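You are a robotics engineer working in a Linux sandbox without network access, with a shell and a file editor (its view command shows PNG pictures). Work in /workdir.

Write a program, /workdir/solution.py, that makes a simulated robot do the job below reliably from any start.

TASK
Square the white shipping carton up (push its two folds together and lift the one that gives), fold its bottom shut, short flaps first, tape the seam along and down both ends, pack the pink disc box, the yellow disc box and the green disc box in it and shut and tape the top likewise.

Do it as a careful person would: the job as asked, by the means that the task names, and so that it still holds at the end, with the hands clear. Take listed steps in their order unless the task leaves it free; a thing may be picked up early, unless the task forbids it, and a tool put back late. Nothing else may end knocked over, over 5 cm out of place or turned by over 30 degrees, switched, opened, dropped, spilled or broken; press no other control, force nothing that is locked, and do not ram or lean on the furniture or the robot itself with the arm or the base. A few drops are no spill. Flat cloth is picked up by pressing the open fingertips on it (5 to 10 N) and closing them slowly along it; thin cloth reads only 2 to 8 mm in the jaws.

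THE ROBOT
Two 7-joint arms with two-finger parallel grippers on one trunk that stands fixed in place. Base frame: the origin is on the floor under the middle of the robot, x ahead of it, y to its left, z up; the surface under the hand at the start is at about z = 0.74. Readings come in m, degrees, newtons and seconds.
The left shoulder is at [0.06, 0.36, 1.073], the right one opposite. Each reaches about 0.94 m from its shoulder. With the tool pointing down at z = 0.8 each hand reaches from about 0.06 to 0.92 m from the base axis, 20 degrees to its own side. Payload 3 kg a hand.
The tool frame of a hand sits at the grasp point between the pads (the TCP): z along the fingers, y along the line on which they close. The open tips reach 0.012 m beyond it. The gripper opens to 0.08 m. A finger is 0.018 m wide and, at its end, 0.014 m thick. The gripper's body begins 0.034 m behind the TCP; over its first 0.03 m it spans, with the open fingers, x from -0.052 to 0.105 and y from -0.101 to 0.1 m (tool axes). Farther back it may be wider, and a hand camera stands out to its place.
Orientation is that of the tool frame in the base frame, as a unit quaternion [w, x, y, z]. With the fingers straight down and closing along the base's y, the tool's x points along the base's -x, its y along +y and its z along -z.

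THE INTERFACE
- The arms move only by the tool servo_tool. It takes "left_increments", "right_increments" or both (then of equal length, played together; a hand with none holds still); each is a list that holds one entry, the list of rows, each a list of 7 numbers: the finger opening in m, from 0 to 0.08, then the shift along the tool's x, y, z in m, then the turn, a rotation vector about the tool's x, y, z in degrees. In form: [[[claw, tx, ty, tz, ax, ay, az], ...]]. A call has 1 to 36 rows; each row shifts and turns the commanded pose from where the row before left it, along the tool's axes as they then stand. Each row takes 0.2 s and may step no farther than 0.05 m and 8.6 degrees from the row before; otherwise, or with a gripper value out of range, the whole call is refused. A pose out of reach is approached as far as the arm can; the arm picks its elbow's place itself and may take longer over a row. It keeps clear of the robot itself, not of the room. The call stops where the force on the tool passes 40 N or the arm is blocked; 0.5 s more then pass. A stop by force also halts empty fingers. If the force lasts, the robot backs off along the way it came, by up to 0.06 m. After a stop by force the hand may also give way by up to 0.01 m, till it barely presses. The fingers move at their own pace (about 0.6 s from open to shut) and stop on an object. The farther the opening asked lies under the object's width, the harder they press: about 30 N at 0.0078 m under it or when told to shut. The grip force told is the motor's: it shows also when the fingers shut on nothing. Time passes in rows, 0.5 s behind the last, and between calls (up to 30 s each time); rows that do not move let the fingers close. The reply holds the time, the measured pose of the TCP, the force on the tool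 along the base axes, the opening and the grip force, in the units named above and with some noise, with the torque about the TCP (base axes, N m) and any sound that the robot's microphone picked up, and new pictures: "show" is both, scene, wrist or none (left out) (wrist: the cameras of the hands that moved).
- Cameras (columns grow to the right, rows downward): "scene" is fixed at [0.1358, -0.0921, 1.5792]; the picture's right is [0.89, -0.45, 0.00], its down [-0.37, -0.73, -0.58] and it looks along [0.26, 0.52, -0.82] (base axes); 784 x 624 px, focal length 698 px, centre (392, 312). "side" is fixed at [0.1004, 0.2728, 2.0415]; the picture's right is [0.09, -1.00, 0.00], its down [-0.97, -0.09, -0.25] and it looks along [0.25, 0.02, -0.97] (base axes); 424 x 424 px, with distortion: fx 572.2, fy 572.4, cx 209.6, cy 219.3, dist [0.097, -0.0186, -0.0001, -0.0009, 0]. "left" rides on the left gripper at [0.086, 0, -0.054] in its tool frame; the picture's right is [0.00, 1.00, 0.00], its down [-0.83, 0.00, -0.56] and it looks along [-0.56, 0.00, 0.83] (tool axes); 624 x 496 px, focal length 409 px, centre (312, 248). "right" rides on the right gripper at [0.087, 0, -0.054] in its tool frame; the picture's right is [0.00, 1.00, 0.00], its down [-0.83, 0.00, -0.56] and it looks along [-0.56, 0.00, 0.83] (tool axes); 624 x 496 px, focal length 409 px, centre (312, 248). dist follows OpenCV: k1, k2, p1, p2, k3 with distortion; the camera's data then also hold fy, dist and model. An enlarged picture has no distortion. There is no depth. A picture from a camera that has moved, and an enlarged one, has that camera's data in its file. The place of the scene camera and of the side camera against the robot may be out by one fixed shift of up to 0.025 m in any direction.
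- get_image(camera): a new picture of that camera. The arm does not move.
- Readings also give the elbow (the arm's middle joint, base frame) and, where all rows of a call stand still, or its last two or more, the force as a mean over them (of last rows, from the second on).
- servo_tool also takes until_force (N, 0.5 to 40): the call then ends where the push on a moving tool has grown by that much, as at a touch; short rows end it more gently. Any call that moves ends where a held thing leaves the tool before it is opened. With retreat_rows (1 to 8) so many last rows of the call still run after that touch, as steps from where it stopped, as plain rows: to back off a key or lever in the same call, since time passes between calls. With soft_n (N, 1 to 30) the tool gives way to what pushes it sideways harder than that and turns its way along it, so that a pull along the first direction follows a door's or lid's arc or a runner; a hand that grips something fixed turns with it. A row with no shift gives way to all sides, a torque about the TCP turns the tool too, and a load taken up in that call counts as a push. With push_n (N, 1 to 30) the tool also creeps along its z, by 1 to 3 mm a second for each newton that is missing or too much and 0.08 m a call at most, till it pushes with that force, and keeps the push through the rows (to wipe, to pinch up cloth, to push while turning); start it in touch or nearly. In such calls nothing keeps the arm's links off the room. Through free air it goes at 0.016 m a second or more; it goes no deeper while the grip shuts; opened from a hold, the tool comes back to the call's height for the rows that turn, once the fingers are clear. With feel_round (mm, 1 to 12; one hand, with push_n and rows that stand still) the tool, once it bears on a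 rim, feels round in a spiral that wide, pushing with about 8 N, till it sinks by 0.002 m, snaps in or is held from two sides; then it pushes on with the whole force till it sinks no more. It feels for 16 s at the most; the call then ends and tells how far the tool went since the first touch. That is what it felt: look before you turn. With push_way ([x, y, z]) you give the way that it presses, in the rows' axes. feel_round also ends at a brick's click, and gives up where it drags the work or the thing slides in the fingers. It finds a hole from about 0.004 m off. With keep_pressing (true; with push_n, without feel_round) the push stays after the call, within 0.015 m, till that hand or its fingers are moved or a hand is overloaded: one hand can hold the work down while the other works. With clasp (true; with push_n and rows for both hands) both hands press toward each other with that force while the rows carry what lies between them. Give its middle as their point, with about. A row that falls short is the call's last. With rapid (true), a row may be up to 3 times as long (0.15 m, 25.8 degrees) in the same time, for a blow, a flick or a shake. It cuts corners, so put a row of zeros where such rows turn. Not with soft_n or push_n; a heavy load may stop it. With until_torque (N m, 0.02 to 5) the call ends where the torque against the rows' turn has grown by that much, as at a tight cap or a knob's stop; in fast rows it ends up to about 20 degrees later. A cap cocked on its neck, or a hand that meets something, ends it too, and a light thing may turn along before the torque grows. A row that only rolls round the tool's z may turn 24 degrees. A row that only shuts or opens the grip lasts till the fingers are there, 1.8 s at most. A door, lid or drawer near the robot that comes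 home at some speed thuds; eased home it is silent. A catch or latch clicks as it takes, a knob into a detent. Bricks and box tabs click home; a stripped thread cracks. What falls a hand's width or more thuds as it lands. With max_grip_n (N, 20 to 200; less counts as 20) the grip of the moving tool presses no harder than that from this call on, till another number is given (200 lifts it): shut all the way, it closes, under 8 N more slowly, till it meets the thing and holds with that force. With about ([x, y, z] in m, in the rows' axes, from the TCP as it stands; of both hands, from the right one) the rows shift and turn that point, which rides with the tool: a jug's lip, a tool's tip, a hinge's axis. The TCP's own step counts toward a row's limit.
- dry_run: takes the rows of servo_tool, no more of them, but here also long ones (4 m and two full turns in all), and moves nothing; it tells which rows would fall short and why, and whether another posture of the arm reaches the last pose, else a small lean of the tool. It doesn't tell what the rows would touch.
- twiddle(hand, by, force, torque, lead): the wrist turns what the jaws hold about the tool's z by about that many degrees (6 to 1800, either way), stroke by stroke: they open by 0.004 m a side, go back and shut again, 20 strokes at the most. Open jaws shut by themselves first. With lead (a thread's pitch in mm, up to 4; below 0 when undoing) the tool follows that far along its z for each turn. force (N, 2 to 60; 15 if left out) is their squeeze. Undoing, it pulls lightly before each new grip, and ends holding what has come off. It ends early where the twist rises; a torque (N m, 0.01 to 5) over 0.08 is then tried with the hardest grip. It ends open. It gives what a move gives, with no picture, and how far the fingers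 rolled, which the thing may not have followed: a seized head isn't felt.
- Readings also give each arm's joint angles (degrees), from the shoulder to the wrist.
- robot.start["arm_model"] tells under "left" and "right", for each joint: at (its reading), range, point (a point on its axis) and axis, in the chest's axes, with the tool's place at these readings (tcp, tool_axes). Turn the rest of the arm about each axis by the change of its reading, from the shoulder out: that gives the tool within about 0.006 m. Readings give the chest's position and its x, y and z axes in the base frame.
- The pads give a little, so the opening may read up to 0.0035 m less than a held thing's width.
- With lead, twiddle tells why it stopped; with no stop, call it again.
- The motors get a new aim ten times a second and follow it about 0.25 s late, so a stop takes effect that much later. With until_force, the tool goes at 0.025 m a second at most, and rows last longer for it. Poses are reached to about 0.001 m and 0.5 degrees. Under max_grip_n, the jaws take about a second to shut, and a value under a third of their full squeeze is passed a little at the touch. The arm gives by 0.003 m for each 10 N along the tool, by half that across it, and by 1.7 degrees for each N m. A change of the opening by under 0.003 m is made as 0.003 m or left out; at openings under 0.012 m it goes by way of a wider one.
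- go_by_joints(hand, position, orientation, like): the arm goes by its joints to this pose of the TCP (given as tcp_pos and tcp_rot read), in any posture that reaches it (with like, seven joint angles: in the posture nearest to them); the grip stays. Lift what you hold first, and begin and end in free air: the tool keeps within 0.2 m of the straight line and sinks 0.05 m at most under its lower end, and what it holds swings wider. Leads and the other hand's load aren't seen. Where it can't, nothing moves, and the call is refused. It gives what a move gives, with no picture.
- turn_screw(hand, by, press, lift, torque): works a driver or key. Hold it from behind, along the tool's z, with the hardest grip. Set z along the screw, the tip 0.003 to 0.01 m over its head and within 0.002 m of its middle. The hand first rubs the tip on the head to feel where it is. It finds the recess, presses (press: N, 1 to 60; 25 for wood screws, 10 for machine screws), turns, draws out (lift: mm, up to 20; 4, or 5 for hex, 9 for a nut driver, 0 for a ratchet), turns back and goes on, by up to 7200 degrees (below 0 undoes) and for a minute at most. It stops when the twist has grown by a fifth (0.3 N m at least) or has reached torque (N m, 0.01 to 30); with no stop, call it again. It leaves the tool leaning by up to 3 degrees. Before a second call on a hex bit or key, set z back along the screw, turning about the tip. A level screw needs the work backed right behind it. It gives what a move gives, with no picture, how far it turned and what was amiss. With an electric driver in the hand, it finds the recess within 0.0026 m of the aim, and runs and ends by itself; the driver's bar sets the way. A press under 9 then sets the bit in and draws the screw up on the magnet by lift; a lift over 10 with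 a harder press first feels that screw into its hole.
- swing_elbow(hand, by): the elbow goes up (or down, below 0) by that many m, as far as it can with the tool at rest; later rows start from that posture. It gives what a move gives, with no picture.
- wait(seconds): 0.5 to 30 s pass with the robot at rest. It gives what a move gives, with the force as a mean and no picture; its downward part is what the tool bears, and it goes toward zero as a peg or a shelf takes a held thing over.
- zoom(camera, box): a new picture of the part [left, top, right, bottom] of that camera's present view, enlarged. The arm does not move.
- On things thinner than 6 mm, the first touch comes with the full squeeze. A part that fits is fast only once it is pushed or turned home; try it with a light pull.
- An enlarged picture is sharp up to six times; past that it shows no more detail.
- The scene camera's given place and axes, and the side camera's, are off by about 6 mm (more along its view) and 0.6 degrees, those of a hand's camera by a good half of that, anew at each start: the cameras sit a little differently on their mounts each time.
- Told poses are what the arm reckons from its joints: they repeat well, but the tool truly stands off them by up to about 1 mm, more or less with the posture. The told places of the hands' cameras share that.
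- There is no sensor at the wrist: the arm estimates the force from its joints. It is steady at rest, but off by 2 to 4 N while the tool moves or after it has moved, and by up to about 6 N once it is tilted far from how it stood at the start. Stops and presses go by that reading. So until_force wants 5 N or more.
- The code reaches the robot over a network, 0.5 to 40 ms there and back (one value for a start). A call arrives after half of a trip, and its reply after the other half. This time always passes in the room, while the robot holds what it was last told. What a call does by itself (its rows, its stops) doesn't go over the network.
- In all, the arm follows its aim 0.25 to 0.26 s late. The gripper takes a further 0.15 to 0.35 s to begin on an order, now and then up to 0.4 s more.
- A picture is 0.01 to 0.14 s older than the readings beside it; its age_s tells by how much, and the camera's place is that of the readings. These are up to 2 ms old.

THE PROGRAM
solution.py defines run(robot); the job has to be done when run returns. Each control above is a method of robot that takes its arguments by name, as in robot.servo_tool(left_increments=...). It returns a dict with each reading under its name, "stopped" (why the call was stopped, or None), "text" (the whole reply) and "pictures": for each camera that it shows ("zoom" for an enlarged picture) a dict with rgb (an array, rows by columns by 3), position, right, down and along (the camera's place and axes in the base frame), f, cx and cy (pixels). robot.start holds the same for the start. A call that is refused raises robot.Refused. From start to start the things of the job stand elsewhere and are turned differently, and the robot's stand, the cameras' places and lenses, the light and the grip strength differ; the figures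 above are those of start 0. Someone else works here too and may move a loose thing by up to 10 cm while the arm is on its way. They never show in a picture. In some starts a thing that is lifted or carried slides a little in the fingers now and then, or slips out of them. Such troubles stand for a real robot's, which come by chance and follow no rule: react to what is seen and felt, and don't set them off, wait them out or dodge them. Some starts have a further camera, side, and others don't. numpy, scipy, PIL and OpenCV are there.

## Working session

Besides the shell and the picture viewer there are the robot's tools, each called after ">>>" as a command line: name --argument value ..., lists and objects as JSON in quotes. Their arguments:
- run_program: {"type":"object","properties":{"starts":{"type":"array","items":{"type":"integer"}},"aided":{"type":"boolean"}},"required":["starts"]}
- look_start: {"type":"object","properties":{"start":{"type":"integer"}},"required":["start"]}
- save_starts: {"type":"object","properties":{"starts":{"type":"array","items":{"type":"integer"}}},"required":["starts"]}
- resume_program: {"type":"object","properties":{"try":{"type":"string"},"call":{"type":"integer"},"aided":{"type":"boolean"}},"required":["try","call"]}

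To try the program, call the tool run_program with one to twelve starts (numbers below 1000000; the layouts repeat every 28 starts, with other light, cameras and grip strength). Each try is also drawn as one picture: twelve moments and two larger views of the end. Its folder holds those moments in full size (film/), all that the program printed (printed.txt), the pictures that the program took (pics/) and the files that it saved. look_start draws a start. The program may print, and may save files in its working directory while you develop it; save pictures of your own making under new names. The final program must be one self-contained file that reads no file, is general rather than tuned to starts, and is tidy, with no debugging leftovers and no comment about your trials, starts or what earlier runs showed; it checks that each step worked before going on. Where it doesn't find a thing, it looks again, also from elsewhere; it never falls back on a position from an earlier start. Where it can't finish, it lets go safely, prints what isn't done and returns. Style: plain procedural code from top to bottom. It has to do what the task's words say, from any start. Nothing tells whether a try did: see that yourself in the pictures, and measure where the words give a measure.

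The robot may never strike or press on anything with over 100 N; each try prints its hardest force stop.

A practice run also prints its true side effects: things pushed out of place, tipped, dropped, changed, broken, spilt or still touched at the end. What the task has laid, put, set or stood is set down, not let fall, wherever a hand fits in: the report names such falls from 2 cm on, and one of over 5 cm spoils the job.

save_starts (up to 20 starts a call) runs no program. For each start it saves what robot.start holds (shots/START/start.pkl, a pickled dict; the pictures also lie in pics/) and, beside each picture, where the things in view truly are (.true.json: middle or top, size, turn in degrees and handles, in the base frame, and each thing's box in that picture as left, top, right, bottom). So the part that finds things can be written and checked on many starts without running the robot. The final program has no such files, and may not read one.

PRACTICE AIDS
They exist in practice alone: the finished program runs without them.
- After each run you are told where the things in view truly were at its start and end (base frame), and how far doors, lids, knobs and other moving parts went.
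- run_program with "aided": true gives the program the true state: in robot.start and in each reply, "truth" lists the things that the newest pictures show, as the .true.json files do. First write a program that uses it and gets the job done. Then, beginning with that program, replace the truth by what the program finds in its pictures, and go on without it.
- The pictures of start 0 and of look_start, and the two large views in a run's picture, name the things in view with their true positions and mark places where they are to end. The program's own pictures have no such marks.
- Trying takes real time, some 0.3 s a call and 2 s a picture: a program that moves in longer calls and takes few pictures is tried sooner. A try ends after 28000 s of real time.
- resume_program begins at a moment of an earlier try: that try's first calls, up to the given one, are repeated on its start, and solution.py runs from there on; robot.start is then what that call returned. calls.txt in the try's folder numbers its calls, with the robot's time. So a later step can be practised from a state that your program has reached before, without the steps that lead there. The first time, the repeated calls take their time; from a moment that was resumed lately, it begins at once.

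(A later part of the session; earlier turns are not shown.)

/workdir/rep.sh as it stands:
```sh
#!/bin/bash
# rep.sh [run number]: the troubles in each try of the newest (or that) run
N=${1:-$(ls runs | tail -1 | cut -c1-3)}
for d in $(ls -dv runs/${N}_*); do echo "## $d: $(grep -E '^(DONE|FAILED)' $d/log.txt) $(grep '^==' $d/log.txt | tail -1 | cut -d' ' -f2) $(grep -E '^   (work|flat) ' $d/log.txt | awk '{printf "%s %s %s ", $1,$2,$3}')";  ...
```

```bash
cd /workdir && ./rep.sh 104 190 20 | tail -80
```

```text
## runs/104_start62: DONE t=1092 17 work 526,97,0 0.2+0.2 flat 484,154,15 1.6+1.0 
   shift green 476,502,14 476,482,44 askew 30
## runs/104_start66: DONE t=1252 17 work 588,101,0 0.7+0.3 flat 600,164,-25 2.5+1.3 
   shift yellow 519,247,125 479,367,110 askew 0
     !! t=396.4 heard: thud
     !! t=396.4 stopped in row 21 (right hand): the held thing left the tool
SNAG tape the bottom: a move was stopped: stopped in row 21 (right hand): the held thing left the tool
[snag] t=396.4 | L p=510,96,926 e=1,0,6 F=0,0,6 q=-22,13,52,132,-15,41,46 | R p=594,-187,1037 e=0,0,0 F=1,0,-2 g=0.0 q=19,11,-1,107,0,74,2
SNAG It has not worked to tape the bottom.
   shift pink 528,449,156 548,409,141 askew -15
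     !! t=883.6 heard: thud
     !! t=883.6 stopped in row 15 (left hand): the held thing left the tool
SNAG pack the green box: a move was stopped: stopped in row 15 (left hand): the held thing left the tool
[snag] t=883.6 | L p=641,436,1032 e=0,0,0 F=2,0,0 g=0.0 q=-4,9,-4,113,1,58,110 | R p=392,-179,1283 e=1,1,1 F=-1,0,-1 q=18,-37,5,124,9,84,-33
SNAG It has not worked to pack the green box.
## runs/104_start67: DONE t=1118 17 work 542,118,0 0.2+0.2 flat 649,223,0 2.6+1.0 
   shift green 678,364,43 518,444,43 askew 0
   shift yellow 469,311,47 469,331,77 askew 30
## runs/104_start68: DONE t=1080 17 work 553,99,0 0.2+0.1 flat 526,147,10 2.0+0.9 
   shift pink 534,448,178 534,408,178 askew -90
## runs/104_start69: DONE t=1049 17 work 525,82,0 0.3+0.2 flat 486,73,5 0.9+0.9 
   shift yellow 510,473,35 510,473,65 askew 30
## runs/104_start70: DONE t=1073 17 work 556,130,-6 0.3+0.5 flat 550,181,-25 1.2+1.1 
     !! t=178.3 right hand : row 3 (row 3: the arm is stretched; short by 0.021 m and 0.0 degrees)
   shift yellow 598,512,195 598,452,195 askew -90
## runs/104_start71: DONE t=1234 17 work 541,83,0 0.4+0.1 flat 469,89,5 0.7+1.0 
SNAG It has not worked to tape the top.
## runs/104_start72: DONE t=1075 17 work 553,99,0 0.3+0.1 flat 526,57,0 0.1+0.9 
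   shift pink 678,456,161 678,456,116 askew -30
## runs/104_start73: DONE t=1141 17 work 538,132,6 0.2+0.3 flat 610,183,20 2.0+1.0 
   shift green 577,437,83 577,457,128 askew 0
   shift pink 473,535,152 473,515,108 askew -44
   shift yellow 683,506,26 683,506,56 askew 30
## runs/104_start74: DONE t=1139 17 work 524,81,0 0.1+0.2 flat 476,85,1 -0.7+1.0 
     !! t=305.4 stopped in row 4 (right hand): the held thing left the tool
SNAG tape the bottom: a move was stopped: stopped in row 4 (right hand): the held thing left the tool
[snag] t=305.4 | L p=449,75,926 e=0,0,6 F=-1,1,6 q=19,2,17,140,-1,38,43 | R p=610,-241,834 e=0,0,0 F=2,-1,0 g=0.0 q=-5,30,18,115,-10,49,14
SNAG It has not worked to tape the bottom.
   shift pink 497,435,-4 497,415,-4 askew 0
     !! t=765.6 heard: thud
     !! t=765.6 stopped in row 5 (left hand): the held thing left the tool
SNAG pack the green box: a move was stopped: stopped in row 5 (left hand): the held thing left the tool
[snag] t=765.6 | L p=582,311,1095 e=0,0,0 F=0,1,1 g=0.0 q=1,-5,5,121,0,64,-79 | R p=327,-200,1282 e=0,0,0 F=0,0,1 q=-9,-53,20,130,24,94,-48
SNAG It has not worked to pack the green box.
## runs/104_start78: DONE t=1052 17 work 538,82,0 0.3+0.1 flat 565,133,-10 0.5+0.9 
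     ?? t=1.5 wall gap 12 q=2,-69,-10,165,-10,84,0 p=272,402,1095
SNAG elbow 2,-69,-10,165,-10,84,0
## runs/104_start109: FAILED tape the bottom 6 work 629,-293,-6 7.4+1.8 flat 639,-350,15 1.0+2.4 
   shift green 906,-151,148 866,-191,148 askew 0
     !! t=300.6 right hand : row 3 (row 3: joint 1 at its end (1 is at the shoulder); short by 0.009
     ?? t=304.6 right drift from 163,-61,-124,28,-33,145,-159 to 95,45,-129,121,38,90,-92 not 38,-32,-40,123,-18,80,-44
     !! t=472.9 heard: thud
     !! t=472.9 stopped in row 12 (right hand): the held thing left the tool
SNAG tape the bottom: a move was stopped: stopped in row 12 (right hand): the held thing left the tool
[snag] t=472.9 | L p=547,-276,928 e=0,0,7 F=0,0,5 q=50,48,6,71,-25,49,59 | R p=548,-529,1088 e=0,0,0 F=-2,-1,-3 g=0.0 q=-42,17,9,98,33,105,23
SNAG It has not worked to tape the bottom.
     !! t=510.3 stopped in row 3 (right hand):  49 N 
SNAG tape the bottom: a move was stopped: stopped in row 3 (right hand):  49 N 
[snag] t=510.3 | L p=462,6,1282 e=-1,-1,0 F=0,0,1 q=22,-10,16,102,7,78,-24 | R p=714,-398,925 e=0,0,0 F=-2,2,5 q=-18,28,16,103,-8,49,11
     !! t=542.2 stopped in row 3 (right hand):  50 N 
SNAG tape the bottom: a move was stopped: stopped in row 3 (right hand):  50 N 
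[snag] t=542.2 | L p=462,7,1283 e=0,0,1 F=0,-1,0 q=21,-10,16,102,8,79,-24 | R p=716,-402,926 e=0,0,0 F=-2,2,6 q=-23,29,22,102,-12,50,9
     !! t=589.8 stopped in row 2 (right hand):  51 N 
SNAG tape the bottom: a move was stopped: stopped in row 2 (right hand):  51 N 
[snag] t=589.8 | L p=462,7,1281 e=0,-1,-1 F=0,0,0 q=20,-11,17,102,8,78,-24 | R p=718,-402,926 e=0,0,0 F=-2,1,3 q=-28,31,28,101,-16,52,12
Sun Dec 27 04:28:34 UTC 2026
```

```bash
cd /workdir && wc -l src/*.py && cat src/job.py
```

```text
     1 src/_r.py
   502 src/core.py
   113 src/dev.py
   129 src/find.py
     6 src/head.py
   565 src/job.py
   216 src/paths.py
   293 src/room.py
   342 src/see.py
    31 src/truth.py
    19 src/x1.py
     6 src/x2.py
  2223 total


# ---------------------------------------------------------------- taking hold and letting go

def grip(hand, least, most, what, squeeze=200):
    if not least < set_jaws(hand, 0.0, squeeze) < most:
        raise Snag('the %s does not sit in the hand' % what)


def withdraw(hand, opening, by=0.05):
    set_jaws(hand, opening)
    S['held'].pop(hand, None)
    work(**{hand: backed(S[hand], by)}, step=0.01)


def put_back(hand):
    """Sets what the hand holds down where it was taken."""
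    home = S['held'][hand]
    if np.linalg.norm((S[hand][0] - home[0])[:2]) > 0.01:
        reach(hand, [home])
    if not servo(**{hand: raised(home, 0.03)}, step=0.012):
        servo(**{hand: raised(home, -0.004)}, step=0.003, until_force=6)
    pause(1)
    note('down', hand)  # dev
    if 'gun place' in S and jaws(hand) > 0.015:
        S['at']['tape gun'] = S.pop('gun place')
    withdraw(hand, float(np.clip(jaws(hand) + 0.02, 0.05, 0.08)))


def let_go():
    """Sets down what the hands hold, and takes them up. A hand that holds the carton down is the last to leave."""
    pause(1)
    for hand in HANDS:
        sync(hand)
        if jaws(hand) < 0.015:
            S['held'].pop(hand, None)
    for hand in list(S['held']):
        servo(**{hand: above(hand, S[hand])}, step=0.01)
    for hand in HANDS:
        if hand not in S['held'] and S[hand][2] == 0:
            if jaws(hand) > 0.0012:
                servo(**{hand: shifted(hand, -0.04 * Z)}, step=0.004, until_force=6)
            servo(**{hand: S[hand][:2] + (min(jaws(hand) + 0.015, 0.08),)}, hold=3)
        servo(**{hand: shifted(hand, 0.015 * (Z - S[hand][1][:, 2]))}, step=0.005)
    for hand in HANDS:
        servo(**{hand: above(hand, S[hand])}, step=0.015)
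    for hand in list(S['held']):
        put_back(hand)


# ---------------------------------------------------------------- making room

def carried_along(pose, start, end):
    """Where a hand's pose goes if it rides on a thing that goes from start to end."""
    turn = rot(Z, end[2] - start[2])
    return placed(0 * Z, end) + turn @ (pose[0] - placed(0 * Z, start)), turn @ pose[1], pose[2]


def lower_onto(name, hand, grasp, peek=None):
    """Makes the grasp true by where the hand sees the thing from nearby, and feels its way to it:
    along the fingers, or straight down if it has looked from another pose."""
    move(**{hand: peek or backed(grasp, PEEK)}, step=0.025)
    seen = seen_again(name, hand)
    if seen is None:
        raise Snag('the %s is not where it was' % name)
    grasp, S['at'][name] = carried_along(grasp, S['at'][name], seen), seen
    for aside in (0, 0.0025, -0.0025, 0.005, -0.005):
        tried = moved(grasp, aside * grasp[1][:, 1])
        hover = raised(tried, 0.045) if peek else backed(tried, 0.033)
        move(**{hand: hover}, step=0.015)
        servo(**{hand: tried}, step=0.005, until_force=7)
        if np.linalg.norm(S[hand][0] - tried[0]) < 0.007:
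            return
        print('     !! felt', I(measured(hand)[0] * 1e3))  # dev
        work(**{hand: hover}, step=0.008)
    raise Snag('the fingers do not get round the %s' % name)


def drag(hand, path):
    """Open fingertips press on a thing and take it along the path."""
    move(**{hand: raised(path[0], 0.012)}, step=0.02)
    free = force(hand)[2]
    for depth in np.arange(0.003, 0.014, 0.002):
        work(**{hand: raised(path[0], -depth)}, step=0.005, hold=2)
        if force(hand)[2] - free > 8:
            break
    work(**{hand: [raised(pose, -depth) for pose in path]}, step=0.007, turn=3, hold=2)
    work(**{hand: shifted(hand, 0.03 * Z)}, step=0.01)


def shift_box(name, kept_clear):
    """Slides a box to a place where it is in nobody's way and easy to grasp."""
    def go(_):
        options = [(goal, [backed(hold, PEEK), hold, carried_along(hold, box, goal)]) for box, hold in itertools.islice(sliding_holds(name), 5)
                   for goal in itertools.islice(free_places(name, box, hold, kept_clear), 0, 12, 6)]
        return options[reach(hand, *(path for _, path in options))]

    hand = S['lead']
    goal, (peek, hold, there) = approach(name, go, hand)
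    print('   shift', name, I(S['at'][name] * (1e3, 1e3, 1)), I(goal * (1e3, 1e3, 1)), 'askew %d' % wrap(azimuth(hold[1][:, 0]) - S['at'][name][2], 180))  # dev
    if name in COLOURS:
        lower_onto(name, hand, hold)
        grip(hand, 0.027, 0.078, name + ' box')
        there = there[:2] + (0.0,)
        work(**{hand: [raised(S[hand], 0.003), raised(there, 0.003), there]}, step=0.006, turn=4)
        withdraw(hand, hold[2])
    else:
        move(**{hand: peek}, step=0.025)
        drag(hand, [hold, there])
    S['at'][name] = goal


def drag_flat_carton(goal, gain):
    """Open fingertips press on the carton's middle and take it along. They turn farther than it is to turn, as it lags."""
    def go(flat):
        route = drag_route(flat, goal)
        print('   route', *[I(at * (1e3, 1e3, 1)) for at in route])  # dev
        return reach_either([(hand, [tip_at(placed(0.012 * Z, at), frame(-Z, heading(flat[2] + turn + gain * (at[2] - flat[2]))), 0.08)
                                     for at in route]) for hand in HANDS[::-1] for turn in (90, 270)])

    drag(*approach('flat carton', go, *HANDS))
    see_carton('flat carton', goal)


def lay_out():
    """Chooses where to work, clears that place of boxes, fetches far ones while the way is free, and brings the flat carton there."""
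    S['work'] = choose_work_place()
    print('   work', I(S['work'] * (1e3, 1e3, 1)), S['dbg'])  # dev
    goal = choose_flat_place(carton(), S['work'])
    print('   flat', I(goal * (1e3, 1e3, 1)), S['dbg'])  # dev
    needed = np.vstack([work_sweep(S['work']), flat_sweep(goal)])
    for colour in COLOURS:
        if room(needed, [colour]) < 0.014 or beyond_reach(S['at'][colour]) > 0.07 and any(sliding_holds(colour)):
            find_again(colour, True)
            shift_box(colour, needed)
            find_again(colour, True)
    gain = 1.1
    for _ in range(6):
        if same_place(carton(), goal, 0.012, 5):
            return
        asked = wrap(goal[2] - carton()[2])
        drag_flat_carton(goal, gain)
        if abs(asked) > 8:
            gain = np.clip(gain / max(1 - wrap(goal[2] - carton()[2]) / asked, 0.1), 1, 2)
    raise Snag('the flat carton does not come to its place')


# ---------------------------------------------------------------- squaring the carton up and turning it over

def square_up():
    """Pushes the folds together and lifts them, well past square, as the card springs back. Leaves it on a short wall."""
    def go(flat):
        wide = [raised(pose, 0.012) for pose in fold_poses(flat, 2, 0, -0.024, 0)]
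        reach_both([[first] + path[::5] for first, path in zip(wide, fold_paths(flat, OPENING))])
        return flat, wide

    flat, wide = approach('flat carton', go, *HANDS)
    opening, aside = fold_paths(flat, OPENING), heading(flat[2] + 90)
    move(*wide, step=0.02)
    work(*(raised(path[0], 0.004) for path in opening), step=0.004)
    work(opening[0][0], opening[1][0], step=0.001)
    work(*opening, hold=2)
    pause(30)
    pause(15)
    work(*fold_paths(flat, EASING))
    work(shifted('left', 0.03 * (Z + aside)), shifted('right', 0.03 * Z - 0.02 * aside), step=0.006)


def is_squared():
    return see_carton('lying sleeve', lying_pose(carton()))


def stand_up(shut):
    """Pinches a long flap of the lying carton, and stands the carton at the work place with that end on top."""
    hand, (before, pinch, *swing, off) = approach(S['form'], lambda lying: reach_either(standing_paths(lying, S['work'], shut)), *HANDS)
    print('   stand', hand, round(90 - np.degrees(np.arccos(-pinch[1][2, 2]))))  # dev
    move(**{hand: before})
    work(**{hand: pinch}, step=0.01)
    grip(hand, 0.0012, 0.006, 'flap')
    work(**{hand: swing}, step=0.008, turn=4, hold=2)
    set_jaws(hand, 0.04)
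    work(**{hand: off}, step=0.01)


def stands(shut):
    return see_carton(standing_form(shut), opened(S['work'], 0 if shut else 5))


def standing_form(shut):
    return 'standing carton' if shut else 'standing sleeve'


def tip_over():
    """Takes the carton between both hands and lays it on its far end, with its mouth toward the robot."""
    pose, place = carton(), lying_place(S['work'])
    coming = clasping_paths(pose)
    reach_both([first + path[::3] for first, path in zip(coming, tipping_paths(pose, place, 0))])
    work(*coming, step=0.01, until_force=10)
    work(*clasp_poses(pose, pose, 0, 0, -0.008), step=0.008, hold=3)
    free = force('left') - force('right')
    for press in np.arange(0.002, 0.013, 0.0015):
        work(*clasp_poses(pose, pose, 0, 0, press), step=0.004, hold=3)
        if (force('left') - force('right') - free) @ heading(pose[2] + 90) > 22:
            break
    else:
        raise Snag('the carton is not between the hands')
    work(*tipping_paths(pose, place, press), step=0.006, turn=3, hold=2)
    work(*clasp_poses(pose, place, 90, 0, -0.025), step=0.006)


def lies():
    return see_carton('lying carton', opened(lying_place(S['work'])))


# ---------------------------------------------------------------- folding the flaps

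SHORT_FLAPS, LONG_FLAPS = [4, 5], [6, 7]


def fold_short_flaps(packed):
    """Folds both at once, so that the carton stays where it is, and holds them past level till the creases have set."""
    def go(pose):
        far, near = (short_flap_path(pose, packed, end, 100 if packed else 105) for end in (1, -1))
        options = [led(far, near), led(near, far)]
        return options[reach_both(*([path[::5] for path in paths] for paths in options))]

    left, right = approach(S['form'], go, *HANDS)
    move(left[0], right[0], step=0.02)
    work(left, right)
    note('shorts', 'left', 'right')  # dev
    pause(20)
    work(left[:8:-1], right[:8:-1])


def short_flaps_folded(packed):
    see_carton(S['form'], np.r_[carton()[:4], 62, 62, carton()[LONG_FLAPS]], *SHORT_FLAPS)
    return carton()[SHORT_FLAPS].min() > 35


def fold_long_flaps(packed):
    """The lead hand keeps the short flaps down till the first long flap lies on them, and then folds the second."""
    def go(pose):
        keeping, second, first = long_flap_paths(pose, packed)
        reach_both(led(keeping[:1] + keeping + [second[0], second[-1]], first[:1] + first[-1:] * 5))
        return keeping, second, first, heading(pose[2] + 90)

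    keeping, second, first, aside = approach(S['form'], go, *HANDS)
    move(*led(raised(keeping[0], 0.056), first[0]), step=0.02)
    work(*led(keeping[0], None), step=0.006, hold=2)
    work(*led(None, first), step=0.004)
    note('A', 'left', 'right')  # dev
    work(*led(keeping[1:] + second[:1], None), step=0.02)
    work(*led(second, None), step=0.004)
    work(*led(raised(second[-1], -0.0035), raised(first[-1], -0.0035)), hold=2)
    note('longs', 'left', 'right')  # dev
    pause(20)
    work(*led(second[:-7:-1], first[:-7:-1]), step=0.01)
    work(shifted('left', 0.02 * (Z + aside)), shifted('right', 0.02 * (Z - aside)), step=0.01)


def long_flaps_folded(packed):
    see_carton(S['form'], opened(carton(), 0, 80, 50), *LONG_FLAPS)
    return carton()[LONG_FLAPS].min() > 30


def spread_long_flaps():
    """Bends both long flaps outward, so that the hand can go down to the rim between them."""
    def go(pose):
        paths = spreading_paths(pose)
        reach_both([path[::5] for path in paths])
        return paths

    paths = approach(S['form'], go, *HANDS)
    move(*(raised(path[0], 0.03) for path in paths), step=0.02)
    work(*paths, step=0.006, hold=10)
    work(*([path[4], path[3], raised(path[3], 0.06)] for path in paths), step=0.01)


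def long_flaps_spread():
    see_carton(S['form'], opened(carton(), 0, 0, -58), *LONG_FLAPS)
    return carton()[LONG_FLAPS].max() < -40


# ---------------------------------------------------------------- taping

def roll(top, ahead, *keys):
    """Takes the roller through these places (way, height, lean). Gives what was heard."""
    before = len(S['heard'])
    work(right=[rolling(top, ahead, *key) for key in keys], step=0.004, turn=3, hold=3)
    S['log'] += ' %s:%s%s' % (I(np.array(keys[-1][:2]) * 1e3).replace('-', ''), I([force('right') @ ahead] if abs(keys[-1][0]) > 0.1 else [force('right')[2]]), ('g%d' % (jaws('right') * 1e4 % 100) if jaws('right') > 0.022 else '') + ''.join(w[0].upper() for w in S['heard'][before:]))  # dev
    if not 0.018 < jaws('right') < 0.03:
        raise Snag('the tape gun does not sit in the hand')
    return S['heard'][before:]


def tape_is_cut():
    return [sound for sound in S['heard'] if sound in ('rip', 'snap')][-1:] == ['snap']


def press_on(top, ahead, key, inward, free):
    """Takes the roller to a place, and inward from there till tape is heard to come off or it presses hard. Gives that place."""
    key, inward = np.array(key), np.array(inward)
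    for _ in range(16):
        if 'rip' in roll(top, ahead, key) or (force('right') - free[0]) @ (inward[0] * ahead - inward[1] * Z) > 8 \
                or jaws('right') > free[1] + 0.001:
            return key
        key[:2] += 0.0015 * inward
    raise Snag('the roller does not meet the carton')


def tape_wall(top, ahead, way, heights, lean):
    roll(top, ahead, (way, heights[0], lean))
    free, inward = (force('right'), jaws('right')), -np.sign(way)
    for height in heights:
        way = press_on(top, ahead, (way, height, lean), (inward, 0), free)[0]
    return way


def run_tape(top, ahead, holding):
    """Up the far end, along the seam and down the near end, where tipping the gun back cuts the tape."""
    S['log'] = '   '  # dev
    move(right=[rolling(top, ahead, -0.13, 0.03, 5), rolling(top, ahead, -0.126, DOWN, 5)], step=0.01)
    way = tape_wall(top, ahead, -0.119, WALL_HEIGHTS[::-1], 5)
    roll(top, ahead, (way - 0.004, 0.005, 5), (way, 0.016, 5), (-0.094, 0.016, 3))
    free = force('right'), jaws('right')
    height = press_on(top, ahead, (-0.094, 0.0135, 3), (0, -1), free)[1] - 0.001
    for way in (-0.078, -0.055, -0.03, 0, 0.03, 0.06, 0.094):
        roll(top, ahead, (way, height, np.interp(way, (-0.094, 0, 0.094), (3, -18, 34))))
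        height += np.clip(0.0002 * (force('right')[2] - free[0][2] - 8), -0.001, 0.002)
        if way == 0:
            work(left=holding[1:5], step=0.02)
            work(left=holding[5], step=0.004, hold=2)
    roll(top, ahead, (0.103, height + 0.002, 42), (0.114, 0.01, 56), (0.121, 0.002, 70))
    way = tape_wall(top, ahead, 0.119, WALL_HEIGHTS, 76)
    for lean in range(44, 11, -4):
        if tape_is_cut() or 'snap' in roll(top, ahead, (way + 0.001, DOWN, lean)):
            break
    print(S.pop('log'))  # dev
    work(right=[rolling(top, ahead, 0.135, DOWN + 0.008, lean), rolling(top, ahead, 0.145, 0.06, lean)], step=0.012)


def take_gun(grasp):
    """Takes the gun by the handle with a finger against the roll, which keeps it from turning in the hand."""
    lower_onto('tape gun', 'right', grasp, moved(grasp, 0.11 * Z + 0.05 * heading(S['at']['tape gun'][2])))
    work(right=shifted('right', 0.011 * heading(S['at']['tape gun'][2])), step=0.002, hold=1)
    grip('right', 0.019, 0.025, 'tape gun')
    S['held']['right'] = carried_along(S['right'], S['at']['tape gun'], S.setdefault('gun place', S['at']['tape gun']))
    work(right=raised(S['right'], 0.02), step=0.005)
    gun_check()  # dev
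    work(right=raised(S['right'], 0.25), step=0.012)


def tape_seam(packed):
    def go(pose):
        top, ahead, left = site(pose, rim_height(packed) + 0.0015)
        grasp, holding = gun_grasp(S['at']['tape gun']), holding_path(pose, packed)
        beside = [rolling(top - 0.03 * left, ahead, 0, 0.07, -5), rolling(top - 0.17 * left, ahead, -0.11, 0.06, 5)]
        reach_both((holding[:1] * 5 + holding + holding[-1:] * 7,
                    [grasp, raised(grasp, 0.27), beside[1]] + taping_path(pose, packed) + beside + [raised(grasp, 0.27)]))
        return top, ahead, grasp, holding, beside

    return_gun()
    find_again('tape gun')
    top, ahead, grasp, holding, beside = approach(S['form'], go, 'left')
    move(left=raised(holding[0], 0.06))
    work(left=holding[0], step=0.005, hold=2)
    take_gun(grasp)
    move(right=beside[1], step=0.02, turn=4)
    run_tape(top, ahead, holding)
    work(left=raised(holding[-1], 0.06), step=0.01)
    work(right=beside + [raised(S['held']['right'], 0.27)], step=0.02, turn=4)
    put_back('right')


def drag_gun(name):
    def go(gun):
        goal = handier_place(name)
        print('   shift gun', I(gun * (1e3, 1e3, 1)), I(goal * (1e3, 1e3, 1)))  # dev
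        presses = [gun_press(gun, askew, lean) for lean in (0, 25, 40) for askew in range(0, 360, 45)]
        paths = [[press, carried_along(press, gun, goal)] for press in presses if room(hand_points(press), other_things(name)) > 0.008]
        return paths[reach('right', *paths)]

    drag('right', approach(name, go, 'right'))


def turn_gun_over(name, path):
    (grasp, *up), (touching, *down) = path[:-7], path[-7:]
    lower_onto(name, 'right', grasp, moved(grasp, 0.15 * (Z + heading(S['at'][name][2]))))
    grip('right', 0.016, 0.025, 'tape gun', squeeze=20)
    work(right=up, step=0.008, turn=4, hold=3)
    servo(right=raised(touching, -0.04), step=0.004, until_force=5)
    work(right=down, step=0.008, turn=4, hold=2)
    withdraw('right', 0.046)
    S['at'][name] = S['gun place']


def return_gun():
    """Takes the gun back to its place if it has slipped from the hand."""
    def go(gun):
        paths = returning_paths(name, gun)
        return paths[reach('right', *paths)]

    for _ in range(6):
        if 'gun place' not in S:
            return
        name = find_upright_or_fallen('tape gun')
        if name == 'tape gun' and same_place(S['at'][name], S['gun place'], 0.02, 12):
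            del S['gun place']
        elif not returning_paths(name, S['at'][name]):
            drag_gun(name)
        elif name == 'tape gun':
            take_gun(approach(name, go, 'right')[0])
            put_back('right')
        else:
            turn_gun_over(name, approach(name, go, 'right'))
    raise Snag('the tape gun does not come back to its place')


def shows_tape(views, points):
    tones = [lookup(view['tone'], project(view, points)) for view in views]
    print('     tape', [round(float(np.mean(tone[:, :2].sum(1) > 0.5)), 2) for tone in tones])  # dev
    return any(np.mean(tone[:, :2].sum(1) > 0.5) > 0.75 for tone in tones)


def is_taped(packed):
    """There is tape along the seam, as low as the flaps lie when they are flat, and down each end that a hand can look at."""
    see_carton(S['form'], opened(carton(), 0, 90, 90))
    views, top = S['views'], rim_height(packed) + 0.001
    pose = refine(views, SHAPES[S['form']], opened(carton(), 0, 90, 90), (6, 4, 3))
    if not shows_tape(views, placed(lattice(np.linspace(-0.095, 0.095, 20), (-0.008, 0.008), [top]), pose)):
        return False
    S['at'][S['form']] = pose
    for end in (-1, 1):
        points = placed(lattice([end * (LENGTH + 0.001)], (-0.008, 0, 0.008), top - np.linspace(0.008, 0.028, 5)), pose)
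        if end > 0 or not shows_tape(views, points):
            closer = look_at(points.mean(0), -end * heading(pose[2]), 62, 0.36)
            if closer and not shows_tape(closer, points):
                return False
    return True


# ---------------------------------------------------------------- packing

def right_box(name):
    """Stands a fallen box up again."""
    def go(_):
        options = righting_paths(name)
        return options[reach(hand, *([backed(path[0], PEEK)] + path for _, path in options))]

    hand = S['lead']
    goal, (grasp, *swing) = approach(name, go, hand)
    print('   shift: right', name, I(S['at'][name] * (1e3, 1e3, 1)), I(goal * (1e3, 1e3, 1)))  # dev
    lower_onto(name, hand, grasp)
    grip(hand, 0.072, 0.078, name + ' box')
    S['held'][hand] = S[hand]
    work(**{hand: swing[:-1]}, step=0.012, turn=5)
    S['held'][hand], S['at'][name] = swing[-1], goal
    put_back(hand)


def pack(colour):
    """Takes a box by its faces, a little off its middle, and stands it in the carton."""
    def go(box):
        grasps = [grasp for _, grasp in easy_grasps(colour, box)]
        whole_ways = [[grasp, above(hand, grasp), above(hand, put), put] for grasp in grasps]
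        return grasps[reach(hand, *whole_ways, *([grasp] for grasp in grasps)) % len(grasps)]

    hand = S['lead']
    for _ in range(6):
        name = find_upright_or_fallen(colour)
        if name == colour and easy_grasps(name, S['at'][name]):
            break
        if name != colour and righting_paths(name):
            right_box(name)
        else:
            shift_box(name, placed(slab(0.15, 0.15, 0.04), carton()))
    else:
        raise Snag('the %s box cannot be taken' % colour)
    put = slot_pose(carton(), S['slots'][0])
    lower_onto(colour, hand, approach(colour, go, hand))
    grip(hand, 0.028, 0.035, colour + ' box')
    S['held'][hand] = S[hand]
    work(**{hand: above(hand, S[hand])}, step=0.015)
    reach(hand, [put])
    move(**{hand: raised(put, 0.17)}, step=0.02)
    if seen_again(S['form'], HANDS[hand == 'left']) is None:
        put = slot_pose(find_again(S['form']), S['slots'][0])
        move(**{hand: raised(put, 0.17)}, step=0.02, turn=6)
    servo(**{hand: put}, step=0.006, until_force=8)
    S['slots'] = S['slots'][1:] + S['slots'][:1]
    note('in', hand)  # dev
    if S[hand][0][2] > put[0][2] + 0.025:
        raise Snag('the %s box does not go in' % colour)
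    withdraw(hand, 0.037, 0.11)


def shows_inside(views, colour):
    points = placed(slab(LENGTH - 0.02, WIDTH - 0.015, 0.08), carton())
    print('     inside', [round(float(np.mean(likeness(lookup(view['tone'], project(view, points)), colour) > 0.4)), 2) for view in views])  # dev
    return any(np.mean(likeness(lookup(view['tone'], project(view, points)), colour) > 0.4) > 0.03 for view in views)


def is_packed(colour):
    see_carton(S['form'], carton())
    if not (shows_inside(S['views'], colour) or shows_inside(look_at(placed(0.05 * Z, carton()), heading(carton()[2]), 80), colour)):
        return False
    S['at'] = {name: pose for name, pose in S['at'].items() if colour not in name}
    return True


# ---------------------------------------------------------------- the job

STEPS = [('look the table over', survey, None), ('bring the flat carton within reach', lay_out, None),
         ('square the carton up', square_up, is_squared), ('stand it bottom up', stand_up, stands, False),
         ('fold the short bottom flaps', fold_short_flaps, short_flaps_folded, False),
         ('fold the long bottom flaps', fold_long_flaps, long_flaps_folded, False),
         ('tape the bottom', tape_seam, is_taped, False), ('put the tape gun back', return_gun, None),
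         ('lay the carton down', tip_over, lies), ('stand it upright', stand_up, stands, True),
         ('spread the long top flaps', spread_long_flaps, long_flaps_spread),
         *[('pack the %s box' % colour, pack, is_packed, colour) for colour in COLOURS],
         ('fold the short top flaps', fold_short_flaps, short_flaps_folded, True),
         ('fold the long top flaps', fold_long_flaps, long_flaps_folded, True),
         ('tape the top', tape_seam, is_taped, True), ('put the tape gun back', return_gun, None)]


def carry_out(words, action, check, *arguments):
    """Does a step, and again if it has not worked. Tells whether it is done."""
    if not mark(words): return False  # dev
    for _ in range(4):
        try:
            try:
                action(*arguments)
            except (Snag, S['robot'].Refused) as snag:
                print('Trouble while trying to %s: %s.' % (words, snag))
                trouble()  # dev
                let_go()
                if check is None:
                    continue
            if check is None or check(*arguments):
                return True
            print('It has not worked to %s.' % words)
        except (Snag, S['robot'].Refused) as snag:
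            print('Cannot go on: %s.' % snag)
            return False
    return False


def run(robot):
    begin(robot)
    to_do = list(STEPS)
    RESUMING(robot, to_do)  # dev
    try:
        while to_do and carry_out(*to_do[0]):
            del to_do[0]
    except Exception as error:
        print('Cannot go on: %r.' % error)
        CRASHED()  # dev
    try:
        if to_do:
            let_go()
        if 'work' in S:
            park(*HANDS)
    except (Snag, robot.Refused) as snag:
        print('The hands stay where they are: %s.' % snag)
    print('Not done: %s.' % '; '.join(words for words, *_ in to_do) if to_do else 'The carton is packed and taped.')
```

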